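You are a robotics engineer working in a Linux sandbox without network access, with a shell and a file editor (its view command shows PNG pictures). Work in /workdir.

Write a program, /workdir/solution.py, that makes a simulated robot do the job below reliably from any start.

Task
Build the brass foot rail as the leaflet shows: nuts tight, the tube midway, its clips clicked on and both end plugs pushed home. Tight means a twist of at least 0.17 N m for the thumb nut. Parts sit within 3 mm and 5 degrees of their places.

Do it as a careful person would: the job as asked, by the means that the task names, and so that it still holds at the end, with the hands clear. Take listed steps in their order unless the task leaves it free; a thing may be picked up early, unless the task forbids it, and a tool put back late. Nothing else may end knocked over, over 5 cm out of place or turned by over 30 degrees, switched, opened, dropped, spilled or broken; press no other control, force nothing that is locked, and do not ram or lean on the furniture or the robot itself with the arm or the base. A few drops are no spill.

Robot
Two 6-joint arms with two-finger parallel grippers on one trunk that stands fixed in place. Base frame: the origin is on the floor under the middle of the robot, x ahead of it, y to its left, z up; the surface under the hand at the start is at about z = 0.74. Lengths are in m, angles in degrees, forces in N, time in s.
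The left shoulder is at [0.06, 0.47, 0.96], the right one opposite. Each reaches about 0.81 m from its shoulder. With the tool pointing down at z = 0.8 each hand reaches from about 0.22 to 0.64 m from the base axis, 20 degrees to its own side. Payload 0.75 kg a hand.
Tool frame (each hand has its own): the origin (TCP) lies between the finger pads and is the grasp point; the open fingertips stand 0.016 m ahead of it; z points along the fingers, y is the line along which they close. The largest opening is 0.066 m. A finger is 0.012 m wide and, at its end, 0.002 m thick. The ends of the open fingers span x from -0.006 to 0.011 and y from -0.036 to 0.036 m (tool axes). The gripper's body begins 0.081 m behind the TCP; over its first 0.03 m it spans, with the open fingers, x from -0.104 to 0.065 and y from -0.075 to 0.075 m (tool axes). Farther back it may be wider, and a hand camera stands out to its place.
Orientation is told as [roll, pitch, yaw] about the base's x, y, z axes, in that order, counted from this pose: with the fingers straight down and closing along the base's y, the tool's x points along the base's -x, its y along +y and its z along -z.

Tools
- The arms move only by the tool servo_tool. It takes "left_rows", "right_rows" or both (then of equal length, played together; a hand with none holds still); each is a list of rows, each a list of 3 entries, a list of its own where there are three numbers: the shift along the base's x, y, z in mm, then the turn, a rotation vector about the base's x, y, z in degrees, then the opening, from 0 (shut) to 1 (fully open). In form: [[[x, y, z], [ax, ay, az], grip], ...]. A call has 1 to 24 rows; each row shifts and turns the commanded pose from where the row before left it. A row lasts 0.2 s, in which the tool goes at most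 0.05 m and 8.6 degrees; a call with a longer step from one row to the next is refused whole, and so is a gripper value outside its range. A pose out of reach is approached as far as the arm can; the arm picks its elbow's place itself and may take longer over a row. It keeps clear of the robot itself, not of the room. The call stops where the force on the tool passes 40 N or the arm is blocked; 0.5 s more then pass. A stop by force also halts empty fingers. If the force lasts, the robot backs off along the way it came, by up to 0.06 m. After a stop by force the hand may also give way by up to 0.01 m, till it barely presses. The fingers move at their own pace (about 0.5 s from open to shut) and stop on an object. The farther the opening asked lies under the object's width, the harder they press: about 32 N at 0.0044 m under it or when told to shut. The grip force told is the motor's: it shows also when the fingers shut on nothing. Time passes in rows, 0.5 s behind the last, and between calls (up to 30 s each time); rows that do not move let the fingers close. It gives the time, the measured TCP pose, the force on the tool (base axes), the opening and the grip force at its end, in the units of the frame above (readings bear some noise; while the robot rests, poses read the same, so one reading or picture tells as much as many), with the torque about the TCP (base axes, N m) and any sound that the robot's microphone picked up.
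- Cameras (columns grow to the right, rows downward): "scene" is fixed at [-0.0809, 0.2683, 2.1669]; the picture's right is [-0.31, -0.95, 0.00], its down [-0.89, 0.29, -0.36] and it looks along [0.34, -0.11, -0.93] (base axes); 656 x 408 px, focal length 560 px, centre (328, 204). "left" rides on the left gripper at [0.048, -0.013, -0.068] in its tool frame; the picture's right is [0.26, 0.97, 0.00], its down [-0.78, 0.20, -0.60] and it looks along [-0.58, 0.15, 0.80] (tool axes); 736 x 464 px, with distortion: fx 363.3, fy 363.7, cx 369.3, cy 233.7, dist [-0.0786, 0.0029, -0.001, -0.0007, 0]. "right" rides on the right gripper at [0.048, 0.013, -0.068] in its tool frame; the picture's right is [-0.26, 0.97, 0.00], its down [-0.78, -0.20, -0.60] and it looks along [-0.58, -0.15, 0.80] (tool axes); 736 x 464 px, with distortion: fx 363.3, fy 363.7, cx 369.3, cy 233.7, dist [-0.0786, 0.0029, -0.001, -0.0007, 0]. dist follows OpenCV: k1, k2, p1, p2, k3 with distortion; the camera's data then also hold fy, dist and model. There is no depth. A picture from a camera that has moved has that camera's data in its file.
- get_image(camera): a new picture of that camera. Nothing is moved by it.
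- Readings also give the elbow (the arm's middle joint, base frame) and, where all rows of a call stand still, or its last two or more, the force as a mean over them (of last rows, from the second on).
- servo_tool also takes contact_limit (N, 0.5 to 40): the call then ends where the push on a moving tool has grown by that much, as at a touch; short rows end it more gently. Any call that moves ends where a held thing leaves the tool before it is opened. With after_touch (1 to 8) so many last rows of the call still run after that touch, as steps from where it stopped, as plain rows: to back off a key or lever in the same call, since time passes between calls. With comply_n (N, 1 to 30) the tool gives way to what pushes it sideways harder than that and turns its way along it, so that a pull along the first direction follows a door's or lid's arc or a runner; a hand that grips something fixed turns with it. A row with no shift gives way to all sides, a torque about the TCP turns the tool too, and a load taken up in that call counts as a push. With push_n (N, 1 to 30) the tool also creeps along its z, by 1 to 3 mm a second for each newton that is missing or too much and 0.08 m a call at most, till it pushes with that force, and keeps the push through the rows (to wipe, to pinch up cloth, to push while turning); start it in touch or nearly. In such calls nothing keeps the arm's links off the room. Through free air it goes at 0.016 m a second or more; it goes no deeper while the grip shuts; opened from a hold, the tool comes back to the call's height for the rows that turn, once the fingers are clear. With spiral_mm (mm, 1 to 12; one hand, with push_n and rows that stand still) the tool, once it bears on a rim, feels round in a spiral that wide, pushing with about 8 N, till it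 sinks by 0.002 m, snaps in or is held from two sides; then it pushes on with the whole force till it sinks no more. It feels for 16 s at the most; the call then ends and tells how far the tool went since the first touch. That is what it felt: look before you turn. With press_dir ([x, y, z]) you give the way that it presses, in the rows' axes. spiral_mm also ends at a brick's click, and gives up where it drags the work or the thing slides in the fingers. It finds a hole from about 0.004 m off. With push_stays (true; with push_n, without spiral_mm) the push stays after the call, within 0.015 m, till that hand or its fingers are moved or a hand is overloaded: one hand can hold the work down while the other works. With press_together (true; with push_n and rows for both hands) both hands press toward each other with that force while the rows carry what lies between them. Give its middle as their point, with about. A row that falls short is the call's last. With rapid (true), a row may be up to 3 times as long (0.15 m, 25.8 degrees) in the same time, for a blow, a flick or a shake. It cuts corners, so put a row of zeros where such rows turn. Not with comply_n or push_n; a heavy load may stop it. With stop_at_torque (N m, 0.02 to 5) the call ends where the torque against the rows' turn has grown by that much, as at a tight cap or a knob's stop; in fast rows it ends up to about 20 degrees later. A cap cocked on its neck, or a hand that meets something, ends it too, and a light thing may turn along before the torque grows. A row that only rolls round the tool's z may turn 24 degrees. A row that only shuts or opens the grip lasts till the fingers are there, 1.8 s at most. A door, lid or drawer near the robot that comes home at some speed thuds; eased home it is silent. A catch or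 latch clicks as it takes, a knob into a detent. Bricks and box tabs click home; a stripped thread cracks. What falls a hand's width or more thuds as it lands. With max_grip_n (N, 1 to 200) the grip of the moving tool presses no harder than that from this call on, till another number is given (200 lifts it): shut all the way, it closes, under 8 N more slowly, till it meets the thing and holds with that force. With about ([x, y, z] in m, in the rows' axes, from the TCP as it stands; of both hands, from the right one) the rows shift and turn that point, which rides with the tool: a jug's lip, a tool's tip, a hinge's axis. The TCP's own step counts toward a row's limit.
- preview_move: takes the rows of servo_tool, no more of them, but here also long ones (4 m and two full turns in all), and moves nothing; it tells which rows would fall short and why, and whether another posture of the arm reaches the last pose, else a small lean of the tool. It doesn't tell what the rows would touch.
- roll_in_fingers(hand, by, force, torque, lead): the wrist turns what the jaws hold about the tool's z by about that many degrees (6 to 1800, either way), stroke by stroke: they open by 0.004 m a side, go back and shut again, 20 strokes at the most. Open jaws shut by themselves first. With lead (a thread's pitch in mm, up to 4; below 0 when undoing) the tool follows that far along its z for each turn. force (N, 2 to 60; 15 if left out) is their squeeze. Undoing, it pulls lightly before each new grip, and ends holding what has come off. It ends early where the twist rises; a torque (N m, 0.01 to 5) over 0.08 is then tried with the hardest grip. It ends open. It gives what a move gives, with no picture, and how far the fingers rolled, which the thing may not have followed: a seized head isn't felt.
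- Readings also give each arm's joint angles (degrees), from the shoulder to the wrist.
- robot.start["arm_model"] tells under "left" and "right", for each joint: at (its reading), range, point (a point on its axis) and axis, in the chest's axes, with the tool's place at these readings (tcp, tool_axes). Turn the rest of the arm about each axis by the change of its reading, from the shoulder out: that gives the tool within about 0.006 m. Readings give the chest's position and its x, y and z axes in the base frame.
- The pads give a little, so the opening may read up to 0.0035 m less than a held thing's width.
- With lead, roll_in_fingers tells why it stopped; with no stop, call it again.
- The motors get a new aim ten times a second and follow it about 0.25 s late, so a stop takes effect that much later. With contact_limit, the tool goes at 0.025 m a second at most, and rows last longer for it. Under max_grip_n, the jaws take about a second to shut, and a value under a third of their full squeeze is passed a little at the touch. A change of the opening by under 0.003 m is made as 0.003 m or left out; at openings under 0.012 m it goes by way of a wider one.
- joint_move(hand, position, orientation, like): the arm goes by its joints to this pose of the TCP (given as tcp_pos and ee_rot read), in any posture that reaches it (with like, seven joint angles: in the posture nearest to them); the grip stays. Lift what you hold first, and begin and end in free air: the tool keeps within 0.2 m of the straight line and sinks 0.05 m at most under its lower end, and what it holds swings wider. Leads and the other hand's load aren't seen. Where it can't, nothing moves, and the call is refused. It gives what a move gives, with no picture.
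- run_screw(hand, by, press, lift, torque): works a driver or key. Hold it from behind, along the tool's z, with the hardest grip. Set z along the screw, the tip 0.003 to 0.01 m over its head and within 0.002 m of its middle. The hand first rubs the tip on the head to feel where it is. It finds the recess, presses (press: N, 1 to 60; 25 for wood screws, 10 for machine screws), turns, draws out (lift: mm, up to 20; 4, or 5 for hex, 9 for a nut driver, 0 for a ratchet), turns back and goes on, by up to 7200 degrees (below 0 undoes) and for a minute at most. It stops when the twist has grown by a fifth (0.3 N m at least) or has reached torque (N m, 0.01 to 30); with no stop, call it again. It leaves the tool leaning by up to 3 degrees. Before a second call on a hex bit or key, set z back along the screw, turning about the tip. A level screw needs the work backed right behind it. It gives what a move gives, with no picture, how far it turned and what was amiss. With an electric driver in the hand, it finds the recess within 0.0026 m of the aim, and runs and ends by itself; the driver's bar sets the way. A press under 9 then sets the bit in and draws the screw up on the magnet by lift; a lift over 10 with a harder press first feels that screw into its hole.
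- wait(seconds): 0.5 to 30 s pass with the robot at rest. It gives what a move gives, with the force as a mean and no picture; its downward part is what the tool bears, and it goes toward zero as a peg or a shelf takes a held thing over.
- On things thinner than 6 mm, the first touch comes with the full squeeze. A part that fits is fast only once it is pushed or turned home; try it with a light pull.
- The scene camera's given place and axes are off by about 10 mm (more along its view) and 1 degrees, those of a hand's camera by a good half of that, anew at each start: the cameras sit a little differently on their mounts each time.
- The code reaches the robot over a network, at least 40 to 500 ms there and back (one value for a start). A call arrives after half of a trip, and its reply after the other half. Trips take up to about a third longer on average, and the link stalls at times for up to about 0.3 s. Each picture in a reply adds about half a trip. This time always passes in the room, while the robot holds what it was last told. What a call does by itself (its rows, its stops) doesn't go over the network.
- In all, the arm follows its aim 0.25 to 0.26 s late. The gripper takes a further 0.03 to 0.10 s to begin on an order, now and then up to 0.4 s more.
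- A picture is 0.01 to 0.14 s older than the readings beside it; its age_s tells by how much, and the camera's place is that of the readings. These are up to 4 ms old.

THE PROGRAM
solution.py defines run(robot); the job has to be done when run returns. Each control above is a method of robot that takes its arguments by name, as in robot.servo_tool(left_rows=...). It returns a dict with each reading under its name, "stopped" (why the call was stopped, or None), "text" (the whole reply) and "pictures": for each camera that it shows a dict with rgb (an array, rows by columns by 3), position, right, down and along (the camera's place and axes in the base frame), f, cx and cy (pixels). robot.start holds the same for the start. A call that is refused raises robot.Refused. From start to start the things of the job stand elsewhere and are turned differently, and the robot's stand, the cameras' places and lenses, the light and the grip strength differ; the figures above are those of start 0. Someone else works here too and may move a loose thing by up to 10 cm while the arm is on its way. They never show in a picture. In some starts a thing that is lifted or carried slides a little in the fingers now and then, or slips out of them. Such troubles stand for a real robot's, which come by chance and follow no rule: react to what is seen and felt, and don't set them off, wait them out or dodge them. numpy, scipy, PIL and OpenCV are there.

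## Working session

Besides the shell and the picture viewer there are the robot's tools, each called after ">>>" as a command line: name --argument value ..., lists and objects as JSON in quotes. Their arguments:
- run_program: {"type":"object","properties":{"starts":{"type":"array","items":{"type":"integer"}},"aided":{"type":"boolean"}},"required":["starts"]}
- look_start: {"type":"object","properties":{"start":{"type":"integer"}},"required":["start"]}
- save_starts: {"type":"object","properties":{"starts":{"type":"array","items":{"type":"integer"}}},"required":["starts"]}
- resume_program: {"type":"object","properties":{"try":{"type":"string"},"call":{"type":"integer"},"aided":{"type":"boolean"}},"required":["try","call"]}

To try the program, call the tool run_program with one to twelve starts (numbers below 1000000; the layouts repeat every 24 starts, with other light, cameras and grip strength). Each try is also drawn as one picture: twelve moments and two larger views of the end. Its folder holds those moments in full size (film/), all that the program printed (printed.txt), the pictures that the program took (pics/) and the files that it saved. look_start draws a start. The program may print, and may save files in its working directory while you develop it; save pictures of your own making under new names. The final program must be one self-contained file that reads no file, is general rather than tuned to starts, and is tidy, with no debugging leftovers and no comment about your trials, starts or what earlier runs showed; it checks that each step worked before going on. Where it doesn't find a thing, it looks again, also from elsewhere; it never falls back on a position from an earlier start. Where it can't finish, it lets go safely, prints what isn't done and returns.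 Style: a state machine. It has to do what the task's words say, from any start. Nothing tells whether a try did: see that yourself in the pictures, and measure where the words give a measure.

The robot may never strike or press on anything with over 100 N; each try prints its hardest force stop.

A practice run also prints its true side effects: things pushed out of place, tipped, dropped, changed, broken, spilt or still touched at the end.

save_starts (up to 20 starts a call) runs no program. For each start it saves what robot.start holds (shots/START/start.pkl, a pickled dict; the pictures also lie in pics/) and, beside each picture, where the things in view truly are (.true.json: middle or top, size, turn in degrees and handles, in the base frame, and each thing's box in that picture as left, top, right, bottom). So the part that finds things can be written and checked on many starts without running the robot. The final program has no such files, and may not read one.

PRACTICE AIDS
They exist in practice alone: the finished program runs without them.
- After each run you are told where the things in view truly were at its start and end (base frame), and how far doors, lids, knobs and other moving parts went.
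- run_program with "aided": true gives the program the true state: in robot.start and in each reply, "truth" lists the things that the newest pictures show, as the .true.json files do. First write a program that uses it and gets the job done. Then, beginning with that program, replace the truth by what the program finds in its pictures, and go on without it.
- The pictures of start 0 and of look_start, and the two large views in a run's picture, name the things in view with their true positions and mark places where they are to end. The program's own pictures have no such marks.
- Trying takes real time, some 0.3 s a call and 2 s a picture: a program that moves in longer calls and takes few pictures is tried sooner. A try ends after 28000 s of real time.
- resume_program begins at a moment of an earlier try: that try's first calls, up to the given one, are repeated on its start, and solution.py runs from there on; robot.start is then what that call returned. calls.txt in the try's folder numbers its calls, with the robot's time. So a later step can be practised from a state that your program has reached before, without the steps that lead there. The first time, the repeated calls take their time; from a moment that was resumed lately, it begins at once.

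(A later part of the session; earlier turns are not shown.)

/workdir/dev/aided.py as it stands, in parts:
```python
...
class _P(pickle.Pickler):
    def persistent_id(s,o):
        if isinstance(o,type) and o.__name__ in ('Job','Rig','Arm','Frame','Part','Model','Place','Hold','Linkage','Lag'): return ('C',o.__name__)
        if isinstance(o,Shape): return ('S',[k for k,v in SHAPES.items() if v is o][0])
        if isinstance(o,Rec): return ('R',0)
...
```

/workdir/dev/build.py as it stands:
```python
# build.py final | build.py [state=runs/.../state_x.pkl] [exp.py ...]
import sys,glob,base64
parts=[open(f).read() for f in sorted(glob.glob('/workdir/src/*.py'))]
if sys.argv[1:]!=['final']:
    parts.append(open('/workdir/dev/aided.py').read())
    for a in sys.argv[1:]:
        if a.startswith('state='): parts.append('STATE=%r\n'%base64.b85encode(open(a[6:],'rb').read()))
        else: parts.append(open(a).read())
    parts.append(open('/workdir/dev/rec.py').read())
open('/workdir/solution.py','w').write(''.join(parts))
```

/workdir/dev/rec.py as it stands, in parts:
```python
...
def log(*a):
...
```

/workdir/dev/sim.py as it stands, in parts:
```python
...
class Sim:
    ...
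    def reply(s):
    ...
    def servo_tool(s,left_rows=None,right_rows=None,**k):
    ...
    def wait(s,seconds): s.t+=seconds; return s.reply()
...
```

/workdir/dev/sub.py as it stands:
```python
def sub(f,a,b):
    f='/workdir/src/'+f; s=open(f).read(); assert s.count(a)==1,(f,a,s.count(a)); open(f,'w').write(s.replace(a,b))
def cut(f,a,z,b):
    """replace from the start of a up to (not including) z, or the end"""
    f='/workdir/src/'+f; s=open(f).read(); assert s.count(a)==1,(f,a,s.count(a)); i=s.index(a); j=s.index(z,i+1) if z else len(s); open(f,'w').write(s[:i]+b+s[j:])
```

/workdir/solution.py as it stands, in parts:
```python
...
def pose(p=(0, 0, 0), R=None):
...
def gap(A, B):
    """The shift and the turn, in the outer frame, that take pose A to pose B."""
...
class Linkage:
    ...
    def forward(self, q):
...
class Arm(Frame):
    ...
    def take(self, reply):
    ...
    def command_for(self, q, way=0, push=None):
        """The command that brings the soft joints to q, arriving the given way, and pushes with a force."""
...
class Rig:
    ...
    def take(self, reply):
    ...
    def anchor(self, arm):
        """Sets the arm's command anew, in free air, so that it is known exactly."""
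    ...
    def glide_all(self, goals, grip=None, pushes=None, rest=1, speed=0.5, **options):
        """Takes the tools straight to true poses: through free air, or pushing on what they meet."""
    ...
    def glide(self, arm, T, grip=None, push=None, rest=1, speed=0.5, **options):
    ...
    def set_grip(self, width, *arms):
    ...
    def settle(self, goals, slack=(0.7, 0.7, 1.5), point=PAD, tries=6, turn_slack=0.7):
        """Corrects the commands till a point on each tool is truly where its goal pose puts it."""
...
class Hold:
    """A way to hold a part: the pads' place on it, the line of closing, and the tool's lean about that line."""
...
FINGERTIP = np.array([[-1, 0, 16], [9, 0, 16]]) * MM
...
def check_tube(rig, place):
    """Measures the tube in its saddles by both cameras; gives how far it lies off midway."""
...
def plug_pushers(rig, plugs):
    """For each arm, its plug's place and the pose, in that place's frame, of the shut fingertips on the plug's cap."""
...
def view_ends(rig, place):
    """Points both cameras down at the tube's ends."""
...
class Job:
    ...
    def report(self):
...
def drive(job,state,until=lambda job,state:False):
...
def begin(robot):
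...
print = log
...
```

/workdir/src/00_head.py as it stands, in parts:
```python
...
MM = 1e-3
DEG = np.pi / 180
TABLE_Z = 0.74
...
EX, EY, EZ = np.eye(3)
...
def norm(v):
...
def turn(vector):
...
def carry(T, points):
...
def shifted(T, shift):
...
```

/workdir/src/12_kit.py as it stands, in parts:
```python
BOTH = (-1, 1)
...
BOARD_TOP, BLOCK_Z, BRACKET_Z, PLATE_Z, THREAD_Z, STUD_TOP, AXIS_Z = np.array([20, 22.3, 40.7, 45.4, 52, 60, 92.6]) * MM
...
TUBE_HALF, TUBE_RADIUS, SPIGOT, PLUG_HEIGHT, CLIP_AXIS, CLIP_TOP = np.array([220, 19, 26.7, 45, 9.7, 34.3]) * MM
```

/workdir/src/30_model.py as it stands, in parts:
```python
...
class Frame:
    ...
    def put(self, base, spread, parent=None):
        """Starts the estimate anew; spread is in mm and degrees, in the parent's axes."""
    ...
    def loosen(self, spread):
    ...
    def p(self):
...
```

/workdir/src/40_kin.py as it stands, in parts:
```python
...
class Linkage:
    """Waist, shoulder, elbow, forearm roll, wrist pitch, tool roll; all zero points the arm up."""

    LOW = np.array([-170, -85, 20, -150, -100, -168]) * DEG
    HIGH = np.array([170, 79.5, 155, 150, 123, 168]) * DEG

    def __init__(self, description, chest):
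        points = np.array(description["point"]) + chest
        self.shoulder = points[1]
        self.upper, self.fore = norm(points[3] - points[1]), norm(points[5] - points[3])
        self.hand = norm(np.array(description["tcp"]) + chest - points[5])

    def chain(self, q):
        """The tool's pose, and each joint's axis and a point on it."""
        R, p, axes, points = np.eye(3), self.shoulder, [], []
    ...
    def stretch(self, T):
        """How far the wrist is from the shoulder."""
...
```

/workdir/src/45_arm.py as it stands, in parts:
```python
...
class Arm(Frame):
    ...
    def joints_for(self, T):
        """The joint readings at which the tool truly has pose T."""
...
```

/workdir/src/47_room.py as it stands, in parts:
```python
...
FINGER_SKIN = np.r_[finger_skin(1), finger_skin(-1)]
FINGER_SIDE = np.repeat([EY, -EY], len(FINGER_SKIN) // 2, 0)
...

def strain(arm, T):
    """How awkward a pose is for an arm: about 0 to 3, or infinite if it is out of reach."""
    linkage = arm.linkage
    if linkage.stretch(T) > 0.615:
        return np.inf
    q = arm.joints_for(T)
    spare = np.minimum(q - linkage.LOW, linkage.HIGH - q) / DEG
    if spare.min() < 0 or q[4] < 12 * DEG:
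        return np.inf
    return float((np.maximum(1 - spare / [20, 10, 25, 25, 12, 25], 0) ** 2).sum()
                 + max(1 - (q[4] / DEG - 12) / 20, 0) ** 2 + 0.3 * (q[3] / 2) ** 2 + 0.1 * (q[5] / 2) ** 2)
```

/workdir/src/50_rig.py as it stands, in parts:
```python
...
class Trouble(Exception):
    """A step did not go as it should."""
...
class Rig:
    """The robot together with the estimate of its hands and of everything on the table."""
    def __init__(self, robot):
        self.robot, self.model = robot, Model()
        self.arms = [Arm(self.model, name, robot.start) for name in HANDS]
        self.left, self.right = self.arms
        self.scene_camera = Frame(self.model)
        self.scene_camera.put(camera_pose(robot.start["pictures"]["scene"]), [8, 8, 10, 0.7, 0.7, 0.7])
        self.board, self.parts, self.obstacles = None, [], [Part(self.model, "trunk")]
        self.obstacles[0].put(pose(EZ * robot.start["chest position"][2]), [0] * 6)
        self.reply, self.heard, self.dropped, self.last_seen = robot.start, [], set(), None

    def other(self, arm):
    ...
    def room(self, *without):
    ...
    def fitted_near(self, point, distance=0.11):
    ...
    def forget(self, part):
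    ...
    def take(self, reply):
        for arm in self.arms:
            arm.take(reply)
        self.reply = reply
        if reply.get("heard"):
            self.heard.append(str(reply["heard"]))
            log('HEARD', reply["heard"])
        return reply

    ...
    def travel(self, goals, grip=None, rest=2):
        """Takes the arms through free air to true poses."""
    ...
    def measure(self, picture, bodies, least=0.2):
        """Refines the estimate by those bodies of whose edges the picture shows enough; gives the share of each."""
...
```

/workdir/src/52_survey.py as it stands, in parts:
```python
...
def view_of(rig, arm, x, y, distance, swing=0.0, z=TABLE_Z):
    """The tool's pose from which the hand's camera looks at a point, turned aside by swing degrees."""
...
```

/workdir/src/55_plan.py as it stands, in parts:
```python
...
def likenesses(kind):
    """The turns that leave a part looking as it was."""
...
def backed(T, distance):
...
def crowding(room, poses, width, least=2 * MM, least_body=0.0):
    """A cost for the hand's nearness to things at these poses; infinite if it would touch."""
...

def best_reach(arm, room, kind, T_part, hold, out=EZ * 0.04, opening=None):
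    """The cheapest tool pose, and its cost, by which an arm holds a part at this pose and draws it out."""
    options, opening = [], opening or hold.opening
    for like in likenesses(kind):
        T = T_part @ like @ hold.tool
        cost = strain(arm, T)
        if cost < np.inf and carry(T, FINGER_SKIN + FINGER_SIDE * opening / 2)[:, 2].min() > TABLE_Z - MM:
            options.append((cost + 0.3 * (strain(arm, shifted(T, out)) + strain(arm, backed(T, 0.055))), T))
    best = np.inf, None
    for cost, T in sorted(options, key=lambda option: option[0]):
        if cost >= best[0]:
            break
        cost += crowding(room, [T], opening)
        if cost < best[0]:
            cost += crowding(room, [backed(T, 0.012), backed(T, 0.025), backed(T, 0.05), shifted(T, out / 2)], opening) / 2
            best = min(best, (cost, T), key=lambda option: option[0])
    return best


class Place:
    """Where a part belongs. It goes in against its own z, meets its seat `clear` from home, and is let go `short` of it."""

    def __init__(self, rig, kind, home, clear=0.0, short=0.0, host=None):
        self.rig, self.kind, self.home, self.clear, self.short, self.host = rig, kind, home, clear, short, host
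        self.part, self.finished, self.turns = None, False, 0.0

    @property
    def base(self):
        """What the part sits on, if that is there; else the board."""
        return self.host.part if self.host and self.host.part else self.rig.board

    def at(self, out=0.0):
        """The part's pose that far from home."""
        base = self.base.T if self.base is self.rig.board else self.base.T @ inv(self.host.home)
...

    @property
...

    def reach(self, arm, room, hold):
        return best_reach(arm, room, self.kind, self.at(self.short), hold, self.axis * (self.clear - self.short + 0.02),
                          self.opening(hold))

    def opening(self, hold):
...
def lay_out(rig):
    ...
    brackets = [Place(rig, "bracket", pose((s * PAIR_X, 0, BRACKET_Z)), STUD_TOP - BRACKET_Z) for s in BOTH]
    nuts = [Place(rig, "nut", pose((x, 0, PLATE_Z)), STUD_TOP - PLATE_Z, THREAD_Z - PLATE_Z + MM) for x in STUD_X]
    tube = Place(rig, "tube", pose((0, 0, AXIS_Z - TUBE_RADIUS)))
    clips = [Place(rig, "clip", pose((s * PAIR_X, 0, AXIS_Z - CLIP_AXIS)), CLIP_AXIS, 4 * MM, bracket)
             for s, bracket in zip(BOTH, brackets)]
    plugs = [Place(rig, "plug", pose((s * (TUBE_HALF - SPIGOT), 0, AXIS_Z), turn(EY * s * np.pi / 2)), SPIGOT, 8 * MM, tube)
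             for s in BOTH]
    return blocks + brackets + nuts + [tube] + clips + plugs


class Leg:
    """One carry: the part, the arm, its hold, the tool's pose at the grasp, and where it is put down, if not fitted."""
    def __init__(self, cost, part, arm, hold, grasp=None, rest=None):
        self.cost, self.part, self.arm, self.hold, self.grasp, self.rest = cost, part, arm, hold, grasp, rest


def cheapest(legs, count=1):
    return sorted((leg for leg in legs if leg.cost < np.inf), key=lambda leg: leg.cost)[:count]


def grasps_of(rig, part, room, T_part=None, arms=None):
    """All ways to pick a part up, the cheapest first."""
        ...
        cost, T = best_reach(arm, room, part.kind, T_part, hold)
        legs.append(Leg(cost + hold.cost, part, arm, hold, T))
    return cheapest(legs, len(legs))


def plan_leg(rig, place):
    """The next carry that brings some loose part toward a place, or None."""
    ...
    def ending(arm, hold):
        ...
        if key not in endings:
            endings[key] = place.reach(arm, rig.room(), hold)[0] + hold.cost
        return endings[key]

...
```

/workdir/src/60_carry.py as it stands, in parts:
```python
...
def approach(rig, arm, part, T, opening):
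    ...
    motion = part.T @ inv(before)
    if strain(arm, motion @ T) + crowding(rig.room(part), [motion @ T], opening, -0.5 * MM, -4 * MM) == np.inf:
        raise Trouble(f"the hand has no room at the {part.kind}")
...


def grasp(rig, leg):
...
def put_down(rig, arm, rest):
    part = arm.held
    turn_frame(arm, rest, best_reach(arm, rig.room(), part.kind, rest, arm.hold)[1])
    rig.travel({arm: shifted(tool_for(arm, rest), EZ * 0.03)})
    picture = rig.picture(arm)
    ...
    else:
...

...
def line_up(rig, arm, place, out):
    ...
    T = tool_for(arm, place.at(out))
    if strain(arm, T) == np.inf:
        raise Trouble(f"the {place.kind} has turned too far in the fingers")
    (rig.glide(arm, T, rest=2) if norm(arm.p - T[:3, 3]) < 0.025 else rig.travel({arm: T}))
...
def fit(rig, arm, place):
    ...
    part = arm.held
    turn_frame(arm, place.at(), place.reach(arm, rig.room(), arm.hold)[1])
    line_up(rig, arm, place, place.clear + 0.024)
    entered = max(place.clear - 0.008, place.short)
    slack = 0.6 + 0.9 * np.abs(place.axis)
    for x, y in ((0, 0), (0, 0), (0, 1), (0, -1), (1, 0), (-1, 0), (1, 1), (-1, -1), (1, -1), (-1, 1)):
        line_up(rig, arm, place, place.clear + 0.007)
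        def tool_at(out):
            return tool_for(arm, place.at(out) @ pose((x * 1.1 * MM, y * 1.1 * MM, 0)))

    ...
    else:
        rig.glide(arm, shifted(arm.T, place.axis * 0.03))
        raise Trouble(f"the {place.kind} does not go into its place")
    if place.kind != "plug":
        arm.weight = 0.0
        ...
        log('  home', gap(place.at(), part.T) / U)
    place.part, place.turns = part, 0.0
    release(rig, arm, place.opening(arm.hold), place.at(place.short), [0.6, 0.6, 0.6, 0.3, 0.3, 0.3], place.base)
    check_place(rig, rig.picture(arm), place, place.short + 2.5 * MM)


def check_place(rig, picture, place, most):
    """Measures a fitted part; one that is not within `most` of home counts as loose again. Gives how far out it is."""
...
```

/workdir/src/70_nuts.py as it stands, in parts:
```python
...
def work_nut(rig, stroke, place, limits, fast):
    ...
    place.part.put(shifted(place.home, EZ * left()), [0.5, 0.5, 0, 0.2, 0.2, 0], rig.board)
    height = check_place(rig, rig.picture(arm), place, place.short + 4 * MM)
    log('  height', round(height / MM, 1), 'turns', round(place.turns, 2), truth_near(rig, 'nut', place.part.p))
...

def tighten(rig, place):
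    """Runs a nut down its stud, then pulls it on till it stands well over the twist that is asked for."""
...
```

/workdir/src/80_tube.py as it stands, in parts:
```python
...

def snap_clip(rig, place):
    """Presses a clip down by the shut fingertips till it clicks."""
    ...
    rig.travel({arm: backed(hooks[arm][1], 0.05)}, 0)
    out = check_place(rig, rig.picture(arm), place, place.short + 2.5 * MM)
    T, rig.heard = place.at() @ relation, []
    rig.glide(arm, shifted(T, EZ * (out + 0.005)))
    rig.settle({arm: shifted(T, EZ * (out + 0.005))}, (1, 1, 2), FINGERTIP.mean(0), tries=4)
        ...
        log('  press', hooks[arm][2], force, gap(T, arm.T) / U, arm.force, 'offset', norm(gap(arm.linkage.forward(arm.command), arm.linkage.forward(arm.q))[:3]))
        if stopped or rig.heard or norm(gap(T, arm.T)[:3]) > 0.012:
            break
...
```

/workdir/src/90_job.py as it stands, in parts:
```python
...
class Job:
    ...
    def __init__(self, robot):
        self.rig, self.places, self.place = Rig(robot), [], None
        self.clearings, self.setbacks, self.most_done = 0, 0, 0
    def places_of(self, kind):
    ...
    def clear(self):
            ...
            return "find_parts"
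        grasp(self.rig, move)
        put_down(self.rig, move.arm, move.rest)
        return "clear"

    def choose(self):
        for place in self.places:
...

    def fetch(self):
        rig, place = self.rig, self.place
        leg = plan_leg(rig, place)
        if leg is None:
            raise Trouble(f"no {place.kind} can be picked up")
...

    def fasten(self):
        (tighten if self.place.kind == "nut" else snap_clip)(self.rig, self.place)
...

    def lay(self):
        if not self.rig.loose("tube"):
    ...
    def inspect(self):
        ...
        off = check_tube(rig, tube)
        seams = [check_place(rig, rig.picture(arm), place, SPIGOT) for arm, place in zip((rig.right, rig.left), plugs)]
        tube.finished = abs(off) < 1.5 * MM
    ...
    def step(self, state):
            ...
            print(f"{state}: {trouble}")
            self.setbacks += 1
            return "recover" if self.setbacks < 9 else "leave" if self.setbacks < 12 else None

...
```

```bash
cd /workdir; cp -r src dev/src_0630; cat > dev/ed1.py <<'E'
exec(open('/workdir/dev/sub.py').read())
sub('40_kin.py','''    HIGH = np.array([170, 79.5, 155, 150, 123, 168]) * DEG
''','''    HIGH = np.array([170, 79.5, 155, 150, 123, 168]) * DEG
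    LEEWAY = np.array([3, 1, 6, 10, 1, 5]) * DEG
''')
cut('47_room.py','def strain(arm, T):','    return float((np.maximum','''def strain(arm, T, planning=True):
    """How awkward a pose is for an arm: about 0 to 3, or infinite if it is out of reach. Plans keep some leeway."""
    linkage = arm.linkage
    if linkage.stretch(T) > 0.615:
        return np.inf
    q = arm.joints_for(T)
    spare = np.minimum(q - linkage.LOW, linkage.HIGH - q) / DEG
    if (spare < (0 if planning else -linkage.LEEWAY / DEG)).any() or q[4] < (12 if planning else 8) * DEG:
        return np.inf
''')
cut('55_plan.py','def best_reach(','class Place:','''def best_reach(arm, room, kind, T_part, hold, out=EZ * 0.04, opening=None, planning=True):
    """The cheapest tool pose, and its cost, by which an arm holds a part at this pose and draws it out."""
    options, opening = [], opening or hold.opening
    margins = (2 * MM, 0.0) if planning else (0.0, -3 * MM)
    for like in likenesses(kind):
        T = T_part @ like @ hold.tool
        cost = strain(arm, T, planning)
        if cost < np.inf and carry(T, FINGER_SKIN + FINGER_SIDE * opening / 2)[:, 2].min() > TABLE_Z - 3 * MM + margins[0]:
            options.append((cost + 0.3 * sum(strain(arm, near, planning) for near in (shifted(T, out), backed(T, 0.055))), T))
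    best = np.inf, None
    for cost, T in sorted(options, key=lambda option: option[0]):
        if cost >= best[0]:
            break
        cost += crowding(room, [T], opening, *margins)
        if cost < best[0]:
            cost += crowding(room, [backed(T, 0.012), backed(T, 0.025), backed(T, 0.05), shifted(T, out / 2)], opening, *margins) / 2
            best = min(best, (cost, T), key=lambda option: option[0])
    return best


''')
sub('55_plan.py','''    """Where a part belongs. It goes in against its own z, meets its seat `clear` from home, and is let go `short` of it."""

    def __init__(self, rig, kind, home, clear=0.0, short=0.0, host=None):
        self.rig, self.kind, self.home, self.clear, self.short, self.host = rig, kind, home, clear, short, host
        self.part, self.finished, self.turns = None, False, 0.0
''','''    """Where a part belongs. It goes in against its own z, meets its seat `clear` from home, and is let go `short` of it.

    It counts as in its seat up to `most` from home.
    """

    def __init__(self, rig, kind, home, clear=0.0, short=0.0, most=2.5 * MM, host=None):
        self.rig, self.kind, self.home, self.host = rig, kind, home, host
        self.clear, self.short, self.most = clear, short, most
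        self.part, self.finished, self.tries, self.turns = None, False, 0, 0.0
''')
sub('55_plan.py','''    def reach(self, arm, room, hold):
        return best_reach(arm, room, self.kind, self.at(self.short), hold, self.axis * (self.clear - self.short + 0.02),
                          self.opening(hold))
''','''    def reach(self, arm, room, hold, planning=True):
        return best_reach(arm, room, self.kind, self.at(self.short), hold, self.axis * (self.clear - self.short + 0.024),
                          self.opening(hold), planning)
''')
sub('55_plan.py','STUD_TOP - PLATE_Z, THREAD_Z - PLATE_Z + MM) for','STUD_TOP - PLATE_Z, THREAD_Z - PLATE_Z + MM, 12 * MM) for')
sub('55_plan.py','CLIP_AXIS, 4 * MM, bracket)','CLIP_AXIS, 4 * MM, 8 * MM, bracket)')
sub('55_plan.py','''turn(EY * s * np.pi / 2)), SPIGOT, 8 * MM, tube)
             for s in BOTH]''','''turn(EY * s * np.pi / 2)),
                   SPIGOT, 7 * MM, 23 * MM, tube) for s in BOTH]''')
sub('55_plan.py','''        self.cost, self.part, self.arm, self.hold, self.grasp, self.rest = cost, part, arm, hold, grasp, rest

''','''        self.cost, self.part, self.arm, self.hold, self.grasp, self.rest = cost, part, arm, hold, grasp, rest


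def hold_cost(rig, arm, hold):
    """A hold grows dearer with each setback that it has met."""
    return hold.cost + 0.7 * rig.failed.count((arm, hold.lean, hold.width))

''')
sub('55_plan.py','legs.append(Leg(cost + hold.cost, part, arm, hold, T))','legs.append(Leg(cost + hold_cost(rig, arm, hold), part, arm, hold, T))')
sub('55_plan.py','place.reach(arm, rig.room(), hold)[0] + hold.cost','place.reach(arm, rig.room(), hold)[0] + hold_cost(rig, arm, hold)')
sub('50_rig.py','''        self.reply, self.heard, self.dropped, self.last_seen = robot.start, [], set(), None
''','''        self.reply, self.clicks, self.dropped, self.last_seen, self.failed = robot.start, 0, set(), None, []
''')
sub('50_rig.py','''        if reply.get("heard"):
            self.heard.append(str(reply["heard"]))
            log('HEARD', reply["heard"])
''','''        heard = str(reply.get("heard"))
        self.clicks = max(self.clicks + heard.count("snap") + heard.count("click") - heard.count("pop"), 0)
        if reply.get("heard"): log('HEARD', reply["heard"])
''')
# carry
sub('60_carry.py','if strain(arm, motion @ T) + crowding','if strain(arm, motion @ T, planning=False) + crowding')
sub('60_carry.py','rest, arm.hold)[1])\n    rig.travel','rest, arm.hold, planning=False)[1])\n    rig.travel')
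sub('60_carry.py','''    if strain(arm, T) == np.inf:
        raise Trouble(f"the {place.kind} has turned''','''    if strain(arm, T, planning=False) == np.inf:
        raise Trouble(f"the {place.kind} has turned''')
sub('60_carry.py','place.reach(arm, rig.room(), arm.hold)[1])','place.reach(arm, rig.room(), arm.hold, planning=False)[1])')
sub('60_carry.py','''    place.part, place.turns = part, 0.0
''','''    place.part, place.tries, place.turns = part, 0, 0.0
''')
cut('60_carry.py','    check_place(rig, rig.picture(arm), place, place.short + 2.5 * MM)',None,'''    check_place(rig, arm, place)


def see_seat(rig, picture, place):
    """Measures a fitted part; tells whether the picture shows it in its seat."""
    part = place.part
    part.loosen(np.r_[0.3 + 2.5 * np.abs(place.home[:3, 2]), [0.3] * 3])
    shares = rig.measure(picture, rig.fitted_near(part.p), 0.25)
    miss, angle = place.miss(part)
    play = 1 + max(miss[2], 0) / 0.01
    log('  check', place.kind, [(p.kind, round(s, 2)) for p, s in shares.items()], miss / MM, angle / DEG)
    return shares[part] > 0.25 and miss[2] < place.most and norm(miss[:2]) < 3 * MM * play and angle < 5 * DEG * play


def check_place(rig, arm, place):
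    """Gives how far a fitted part is from home. One that no view shows in its seat counts as loose again."""
    part, stand = place.part, arm.T
    picture = rig.picture(arm)
    if see_seat(rig, picture, place):
        return place.miss(part)[0][2]
    views = [view_of(rig, arm, *part.p[:2], distance, swing, part.p[2])
             for distance, swing in ((0.18, 0), (0.2, 50), (0.2, -50), (0.27, 20), (0.3, -20))]
    for view in [view for view in views if view is not None][:2]:
        rig.travel({arm: view})
        picture = rig.picture(arm)
        if see_seat(rig, picture, place):
            rig.travel({arm: stand})
            return place.miss(part)[0][2]
    place.part, place.finished, rig.last_seen = None, False, part.p
    rig.dropped.add(place.kind)
    part.put(part.T, [3, 3, 4, 4, 4, 4])
    if rig.measure(picture, [part], 0.3)[part] < 0.3:
        rig.forget(part)
    raise Trouble(f"the {place.kind} is not in its place")

''')
sub('70_nuts.py','check_place(rig, rig.picture(arm), place, place.short + 4 * MM)','check_place(rig, arm, place)')
# tube
sub('80_tube.py','''    out = check_place(rig, rig.picture(arm), place, place.short + 2.5 * MM)
    T, rig.heard = place.at() @ relation, []
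''','''    out = check_place(rig, arm, place)
    T, clicks = place.at() @ relation, rig.clicks
''')
sub('80_tube.py','if stopped or rig.heard or','if stopped or rig.clicks > clicks or')
sub('80_tube.py','''    check_place(rig, rig.picture(arm), place, place.short + 2.5 * MM)
    if not any("snap" in sound or "click" in sound for sound in rig.heard):
        raise Trouble("the clip did not click")
''','''    check_place(rig, arm, place)
''')
sub('80_tube.py','check_place(rig, rig.picture(arm), place, SPIGOT)','check_place(rig, arm, place)')
sub('90_job.py','check_place(rig, rig.picture(arm), place, SPIGOT)','check_place(rig, arm, place)')
sub('90_job.py','self.rig, self.places, self.place = Rig(robot), [], None','self.rig, self.places, self.place, self.leg = Rig(robot), [], None, None')
cut('90_job.py','    def choose(self):','    def fetch(self):','''    def clips_on(self):
        return sum(place.finished for place in self.places_of("clip"))

    def choose(self):
        if self.clips_on() > self.rig.clicks:
            for place in self.places_of("clip"):
                place.finished, place.tries = False, 0
        self.leg = None
        for place in self.places:
            self.place = place
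            if place.part is None:
                return "lay" if place.kind == "tube" else "fetch"
            if place.kind in ("nut", "clip") and not place.finished and place.tries < 3:
                return "tighten" if place.kind == "nut" else "snap"
        return "leave" if all(place.finished for place in self.places_of("plug")) else "press"

''')
sub('90_job.py','        leg = plan_leg(rig, place)\n','        self.leg = leg = plan_leg(rig, place)\n')
sub('90_job.py','''        grasp(self.rig, move)
''','''        self.leg = move
        grasp(self.rig, move)
''')
cut('90_job.py','    def fasten(self):','    def lay(self):','''    def tighten(self):
        self.place.tries += 1
        tighten_nut(self.rig, self.place)
        self.place.finished = True
        return "choose"

    def snap(self):
        self.place.tries += 1
        press_clip(self.rig, self.place)
        if self.rig.clicks <= self.clips_on():
            raise Trouble("the clip did not click")
        self.place.finished = True
        return "choose"

''')
sub('70_nuts.py','def tighten(rig','def tighten_nut(rig')
sub('80_tube.py','def snap_clip(','def press_clip(')
sub('90_job.py','''            self.setbacks += 1
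''','''            if self.leg is not None:
                self.rig.failed.append((self.leg.arm, self.leg.hold.lean, self.leg.hold.width))
            self.leg, self.setbacks = None, self.setbacks + 1
''')
E
python3 dev/ed1.py; sed -i "s/'Hold','Linkage','Lag')/'Hold','Linkage','Lag','Leg')/" dev/aided.py; grep -n "heard" src/*.py
```

```text
src/50_rig.py:61:        heard = str(reply.get("heard"))
src/50_rig.py:62:        self.clicks = max(self.clicks + heard.count("snap") + heard.count("click") - heard.count("pop"), 0)
src/50_rig.py:63:        if reply.get("heard"): log('HEARD', reply["heard"])
```

```bash
cd /workdir; cat > dev/ed2.py <<'E'
exec(open('/workdir/dev/sub.py').read())
sub('60_carry.py','''    slack = 0.6 + 0.9 * np.abs(place.axis)
''','''    slack, veer = 0.6 + 0.9 * np.abs(place.axis), np.zeros(3)
''')
sub('60_carry.py','''place.at(out) @ pose((x * 1.1 * MM, y * 1.1 * MM, 0)))''','''place.at(out) @ pose(np.array([x, y, 0]) * 1.1 * MM - veer))''')
sub('60_carry.py','''            break
    else:
        rig.glide(arm, shifted(arm.T, place.axis * 0.03))''','''            break
        veer = np.clip(miss * [0.3, 0.3, 0], -1.3 * MM, 1.3 * MM)
    else:
        rig.glide(arm, shifted(arm.T, place.axis * 0.03))''')
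E
python3 dev/ed2.py
cat > dev/e18.py <<'E'
def ys(rig): return [(t['name'][-4:],t['centre'][1]) for t in rig.robot.truth if 'plug' in t['name'] or 'tube' in t['name']]
def say(rig): return rig.reply.get('heard'),rig.reply['stopped']
def pull(job,k):
    rig=job.rig; place=job.places_of('plug')[k]; arm=(rig.right,rig.left)[k]
    hold=Hold((0,0,37.5),EY,38,0); T=best_reach(arm,rig.room(place.part,place.base),'plug',place.at(),hold,place.axis*.02)[1]
    if T is None: return log('no pull pose')
    rig.travel({arm:backed(T,.04)},.056); rig.picture(arm); log('before',ys(rig))
    rig.glide(arm,T); rig.settle({arm:T},(1,1,1),tries=4); rig.set_grip(0,arm); log('grip',arm.width,gap(T,arm.T)/U)
    T=arm.T; rig.glide(arm,backed(T,.006),push=place.axis*2,speed=.1,rest=3); rig.picture(arm); log('PULLED',arm.name,gap(T,arm.T)/U,arm.force,say(rig),ys(rig))
    rig.glide(arm,T,push=-place.axis*1,speed=.1,rest=3); rig.picture(arm); log('back',gap(T,arm.T)/U,ys(rig))
    rig.set_grip(.056,arm); rig.glide(arm,backed(T,.04))
def hard(job,forces,pn=()):
    rig=job.rig; plugs=job.places_of('plug'); pushers=plug_pushers(rig,plugs)
    poses=lambda out:{arm:place.at(out)@rel for arm,(place,rel) in pushers.items()}
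    pushes=lambda f:{arm:-place.axis*f for arm,(place,_) in pushers.items()}
    rig.travel(poses(.04),0); rig.glide_all(poses(.014)); rig.settle(poses(.014),(1,2,1),FINGERTIP.mean(0),tries=4); G=poses(0)
    rig.glide_all(G,pushes=pushes(3),speed=.25,rest=2)
    def show(*t): log(*t,[gap(T,a.T)[:3]/MM for a,T in G.items()],[a.force for a in G],say(rig),[round(norm(gap(a.linkage.forward(a.command),a.linkage.forward(a.q))[:3])*1e3) for a in G],rig.reply['clock'])
    for f in forces:
        cs={a:a.command_for(a.joints_for(G[a]),0,pushes(f)[a]) for a in G}
        if max(norm(gap(a.linkage.forward(q),a.linkage.forward(a.q))[:3]) for a,q in cs.items())>.052: break
        rig.play({a:[(cs[a],0)]*4 for a in G},.25,True); show('press',f); last=f
    for f in pn:
        # rows carry only the sideways part of the give
        rows={}
        for a in G:
            d=gap(a.linkage.forward(a.command_for(a.q,0,pushes(last)[a])),a.linkage.forward(a.command_for(a.q,0,pushes(f)[a])))
            z=a.T[:3,2]; d[:3]-=z*(z@d[:3])
            rows[a.name+'_rows']=[[(d[:3]/8/MM).tolist(),(d[3:]/8/DEG).tolist(),0]]*8+[[[0,0,0],[0,0,0],0]]*4
        last=f
        rig.take(rig.robot.servo_tool(**rows,push_n=f)); show('push_n',f); log([l for l in rig.reply['text'].split('\n') if 'mean' in l or 'push' in l])
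        rig.take(rig.robot.wait(seconds=.5)); show('   later')
    for a in G: a.command=a.command_for(a.q,0,a.force*-1*np.abs(a.T[:3,2]))
    rig.glide_all(poses(.03),pushes=pushes(0),speed=.4,may_stop=True); log('off',[gap(T,a.T)[:3]/MM for a,T in G.items()])
    for a in G: rig.anchor(a)
    view_ends(rig,job.places_of('tube')[0]); check_tube(rig,job.places_of('tube')[0])
E
cat > dev/e19.py <<'E'
def run(robot):
    job,state=begin(robot); job.rig.clicks=2; job.rig.failed=[]
    for p in job.places: p.most=.02
    hard(job,(15,20),(24,27,30))
    pull(job,0); pull(job,1)
E
python3 dev/build.py state=runs/030_start9/state_338.pkl dev/e18.py dev/e19.py; python3 -c "import ast;ast.parse(open('solution.py').read())"
```

```text
(no output)
```

>>> resume_program --try "030_start9" --call 338 --aided true

```text
start 9: the program ran to its end; ended at 596 s after 42 calls; force stops 0; side effects: none; picture: runs/032_start9/film.png
truly, at the start (base frame, m): oak block middle [0.392, 0.429, 0.749], turned 0.0 degrees; rail bracket middle [0.635, -0.364, 0.766], turned 103.0 degrees; oak block middle [0.372, 0.273, 0.749], turned -91.0 degrees; rail bracket middle [0.306, -0.294, 0.766], turned 120.0 degrees; brass tube middle [0.28, 0.02, 0.771], turned 180.0 degrees; end plug middle [0.499, -0.29, 0.762], turned -101.0 degrees; end plug middle [0.315, -0.42, 0.762], turned -88.0 degrees; thumb nut middle [0.229, 0.016, 0.746], turned -89.0 degrees; thumb nut middle [0.333, -0.052, 0.746], turned 180.0 degrees; thumb nut middle [0.386, -0.043, 0.746], turned -55.0 degrees; thumb nut middle [0.527, -0.344, 0.746], turned -105.0 degrees; saddle clip middle [0.449, 0.285, 0.757], turned -25.0 degrees; saddle clip middle [0.562, 0.336, 0.757], turned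 148.0 degrees; leaflet middle [0.689, 0.015, 0.873], turned -94.0 degrees
truly, at the end (base frame, m): oak block middle [0.46, -0.114, 0.771], turned 90.0 degrees; rail bracket middle [0.459, 0.155, 0.807], turned 90.0 degrees; oak block middle [0.46, 0.154, 0.771], turned -90.0 degrees; rail bracket middle [0.459, -0.116, 0.807], turned 90.0 degrees; brass tube middle [0.459, 0.019, 0.832], turned 180.0 degrees; end plug middle [0.459, -0.198, 0.832], turned 180.0 degrees; end plug middle [0.459, 0.236, 0.832], turned 0.0 degrees; thumb nut middle [0.229, 0.016, 0.746], turned -89.0 degrees; thumb nut middle [0.333, -0.052, 0.746], turned 180.0 degrees; thumb nut middle [0.386, -0.043, 0.746], turned -55.0 degrees; saddle clip middle [0.459, 0.155, 0.84], turned 90.0 degrees; saddle clip middle [0.459, -0.116, 0.84], turned -90.0 degrees; leaflet middle [0.689, 0.015, 0.873], turned -94.0 degrees
```

```bash
cd /workdir; cut -c1-330 runs/032*/log.txt
```

```text
press 15 [array([-2.37, -0.3 , -0.62]), array([-0.85,  0.25, -0.89])] [array([ -0.1, -14.5,  -0.5]), array([-4.6, 16. , -0.4])] (None, None) [36, 33] 535.2
press 20 [array([-2.26, -0.22, -0.73]), array([-0.34,  0.36, -0.79])] [array([ -1.5, -18.5,  -1. ]), array([-6.2, 21. ,  0.5])] (None, None) [47, 44] 536.8
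push_n 24 [array([-2.17, -0.72, -0.83]), array([-0.34,  0.06, -0.28])] [array([ 0.5,  0.2, -0.4]), array([-1.4, -0.1,  0.8])] (None, 'stopped in row 12 (right hand): the arm was blocked (hand on something outside); the commanded pose is now the measured one') [48, 44] 540.0
['left_mean force: [-1.88, 26.4, -1.55]', 'right_mean force: [-0.51, -26.41, -0.69]']
   later [array([-2.17, -0.72, -0.83]), array([-0.34,  0.06, -0.28])] [array([ 0.4,  0.3, -1. ]), array([-1.2, -0.2,  0.6])] (None, None) [48, 44] 541.1
push_n 27 [array([ 9.5 , -0.25,  1.52]), array([10.23,  0.89,  1.2 ])] [array([-17.6, -29.6,   9. ]), array([-8.2, 27.5,  4.3])] (None, None) [53, 48] 544.2
['left_mean force: [-5.07, 26.45, 2.15]', 'right_mean force: [-16.56, -26.71, 8.11]']
   later [array([ 9.9 , -0.24,  1.52]), array([10.63,  0.72,  1.5 ])] [array([-17.6, -28.6,   9.5]), array([-7.7, 29. ,  4.3])] (None, None) [54, 48] 545.3
push_n 30 [array([12.41, -1.16,  2.42]), array([11.63,  0.55,  2.21])] [array([ 0.8, -0.5, -0.4]), array([-0.9,  0.8,  1.5])] (None, 'stopped in row 7 (left hand): the arm was blocked (hand on something outside); the commanded pose is now the measured one') [56, 48] 547.1
[]
   later [array([12.61, -1.16,  2.51]), array([11.64,  0.75,  2.21])] [array([ 0.9, -0.4, -0.1]), array([-1.4,  0.8,  2.2])] (None, None) [56, 49] 548.2
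off [array([  0.15, -31.54,  -0.98]), array([ 0.93, 31.8 , -3.42])]
  check tube [0.5942626299229915, 0.6635691199669179] [-0.7   0.69  0.14] 0.08942149230124627 [([0.459, 0.019, 0.832], 47.0, 90, [0.813, 0.851])]
before [('tube', 0.019), ('plug', -0.197), ('plug', 0.236)]
grip 0.0355 [-0.4   0.07 -0.85  0.14  0.23 -0.13]
PULLED right [ 0.04 -7.85 -0.23  0.13  0.31 -0.36] [ 5.4  1.  -6.3] (None, None) [('tube', 0.019), ('plug', -0.205), ('plug', 0.236)]
back [-0.12 -0.35  0.52  0.1  -0.08 -0.14] [('tube', 0.019), ('plug', -0.197), ('plug', 0.236)]
before [('tube', 0.019), ('plug', -0.197), ('plug', 0.236)]
grip 0.0355 [-0.21  0.42 -1.41 -0.01  0.26 -0.08]
PULLED left [ 0.48 10.2   0.04  0.03  0.03 -0.1 ] [-3.4 -1.  -0.8] (None, None) [('tube', 0.019), ('plug', -0.197), ('plug', 0.246)]
back [-0.29  0.47  0.33  0.01  0.02 -0.22] [('tube', 0.019), ('plug', -0.198), ('plug', 0.236)]
```

```bash
cd /workdir; cat > dev/e20.py <<'E'
CAP=2900
def run(robot):
    job,state=begin(robot)
    state=drive(job,state,lambda j,s:s=='leave')
    job.report()
    if state=='leave' and all(p.finished for p in job.places):
        pull(job,0); pull(job,1)
        if job.rig.board.p[0]<.53:
            hard(job,(15,20),(24,)); pull(job,0); pull(job,1)
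        drive(job,state)
E
python3 dev/build.py dev/e18.py dev/e20.py; python3 -m pyflakes solution.py 2>&1 | head; timeout 250 python3 dev/t30.py 10 4 9
```

```text
python3.13: No module named pyflakes
10 (0.61,-0.03) [MOVE plug 33/1.1] bl:l0/6>r-33/4 bl:l40/5 br:r-24/1 br:r0/4>l-33/1 nu:r-12/0 nu:r33/2 nu:l40/4 nu:l-24/1 cl:l-33/5>r33/2 cl:l46/4 pl:r-12/1 pl:r0/4>l-12/1 t18
 4 (0.56,+0.02) [MOVE nut -33/3.7] [DRAG nut [ 26. -97.] 4.1] [MOVE nut -33/1.3] bl:l0/5>r-24/2 bl:l12/1 br:r12/1 br:r0/3>l-12/0 nu:r-12/0 nu:r33/2 nu:l-24/1 nu:l0/0 cl:r-24/3 cl:l12/1 pl:r-12/1 pl:r-12/4>l-12/1 t36
 9 (0.46,+0.02) bl:l40/5 bl:l0/1 br:r0/0 br:r-24/3>l0/0 nu:r0/0 nu:r-12/0 nu:l-12/0 nu:r0/3>l0/0 cl:l0/4>r0/1 cl:l-12/3 pl:r-12/1 pl:r0/3>l0/0 t23
```

```bash
cd /workdir; cat > dev/lint.py <<'E'
import symtable,builtins,sys,ast,re
src=open('/workdir/solution.py').read(); top=symtable.symtable(src,'s','exec')
defined={s.get_name() for s in top.get_symbols() if s.is_assigned() or s.is_imported() or s.is_namespace()}|set(dir(builtins))
used=set()
def walk(t):
    for s in t.get_symbols():
        if s.is_referenced() and (s.is_global() or t is top):
            used.add(s.get_name())
            if s.get_name() not in defined: print('undefined',s.get_name(),'in',t.get_name())
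        if t is not top and t.get_type()=='function' and s.is_local() and not s.is_referenced() and not s.is_parameter() and not s.get_name().startswith(('_','.')) and not any(s.get_name() in [x.get_name() for x in c.get_symbols()] for c in t.get_children()): print('unused local',s.get_name(),'in',t.get_name())
    for c in t.get_children(): walk(c)
walk(top)
print('unused globals',sorted(defined-used-set(dir(builtins))))
tree=ast.parse(src); stores={n.attr for n in ast.walk(tree) if isinstance(n,ast.Attribute) and isinstance(n.ctx,ast.Store)}|{n.name for n in ast.walk(tree) if isinstance(n,ast.FunctionDef)}|{t.id for c in ast.walk(tree) if isinstance(c,ast.ClassDef) for n in c.body if isinstance(n,ast.Assign) for t in n.targets if isinstance(t,ast.Name)}
own={n.attr for n in ast.walk(tree) if isinstance(n,ast.Attribute) and isinstance(n.value,ast.Name) and n.value.id in('rig','self','arm','place','part','leg','hold','job','drag','stroke','tube','clip')}
print('unknown attrs',own-stores)
E
python3 dev/lint.py
```

```text
unused local n in loft
unused local r in lathe
unused local h in lathe
unused local order in lathe
unused local stud in board_shape
unused local clear in edge_maps
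unused local direction in edge_maps
unused local pixels in slopes
unused local J in slide
unused local c in finger_skin
unused local d in finger_skin
unused local held in room
unused local first in play
unused local longest in travel
unused local x in calibrate_cameras
unused local y in calibrate_cameras
unused local swing in calibrate_cameras
unused local x in survey
unused local y in survey
unused local ahead in survey
unused local aside in survey
unused local distance in survey
unused local swing in survey
unused local arms in search
unused local swing in search
unused local x in search
unused local y in search
unused local leans in holds_for
unused local fall in let_go
unused local clip in press_clip
unused local room in press_clip
unused local stances in press_clip
unused local room in plug_pushers
unused local found in find_board
undefined STATE in begin
unused globals ['_time']
unknown attrs {'reshape'}
```

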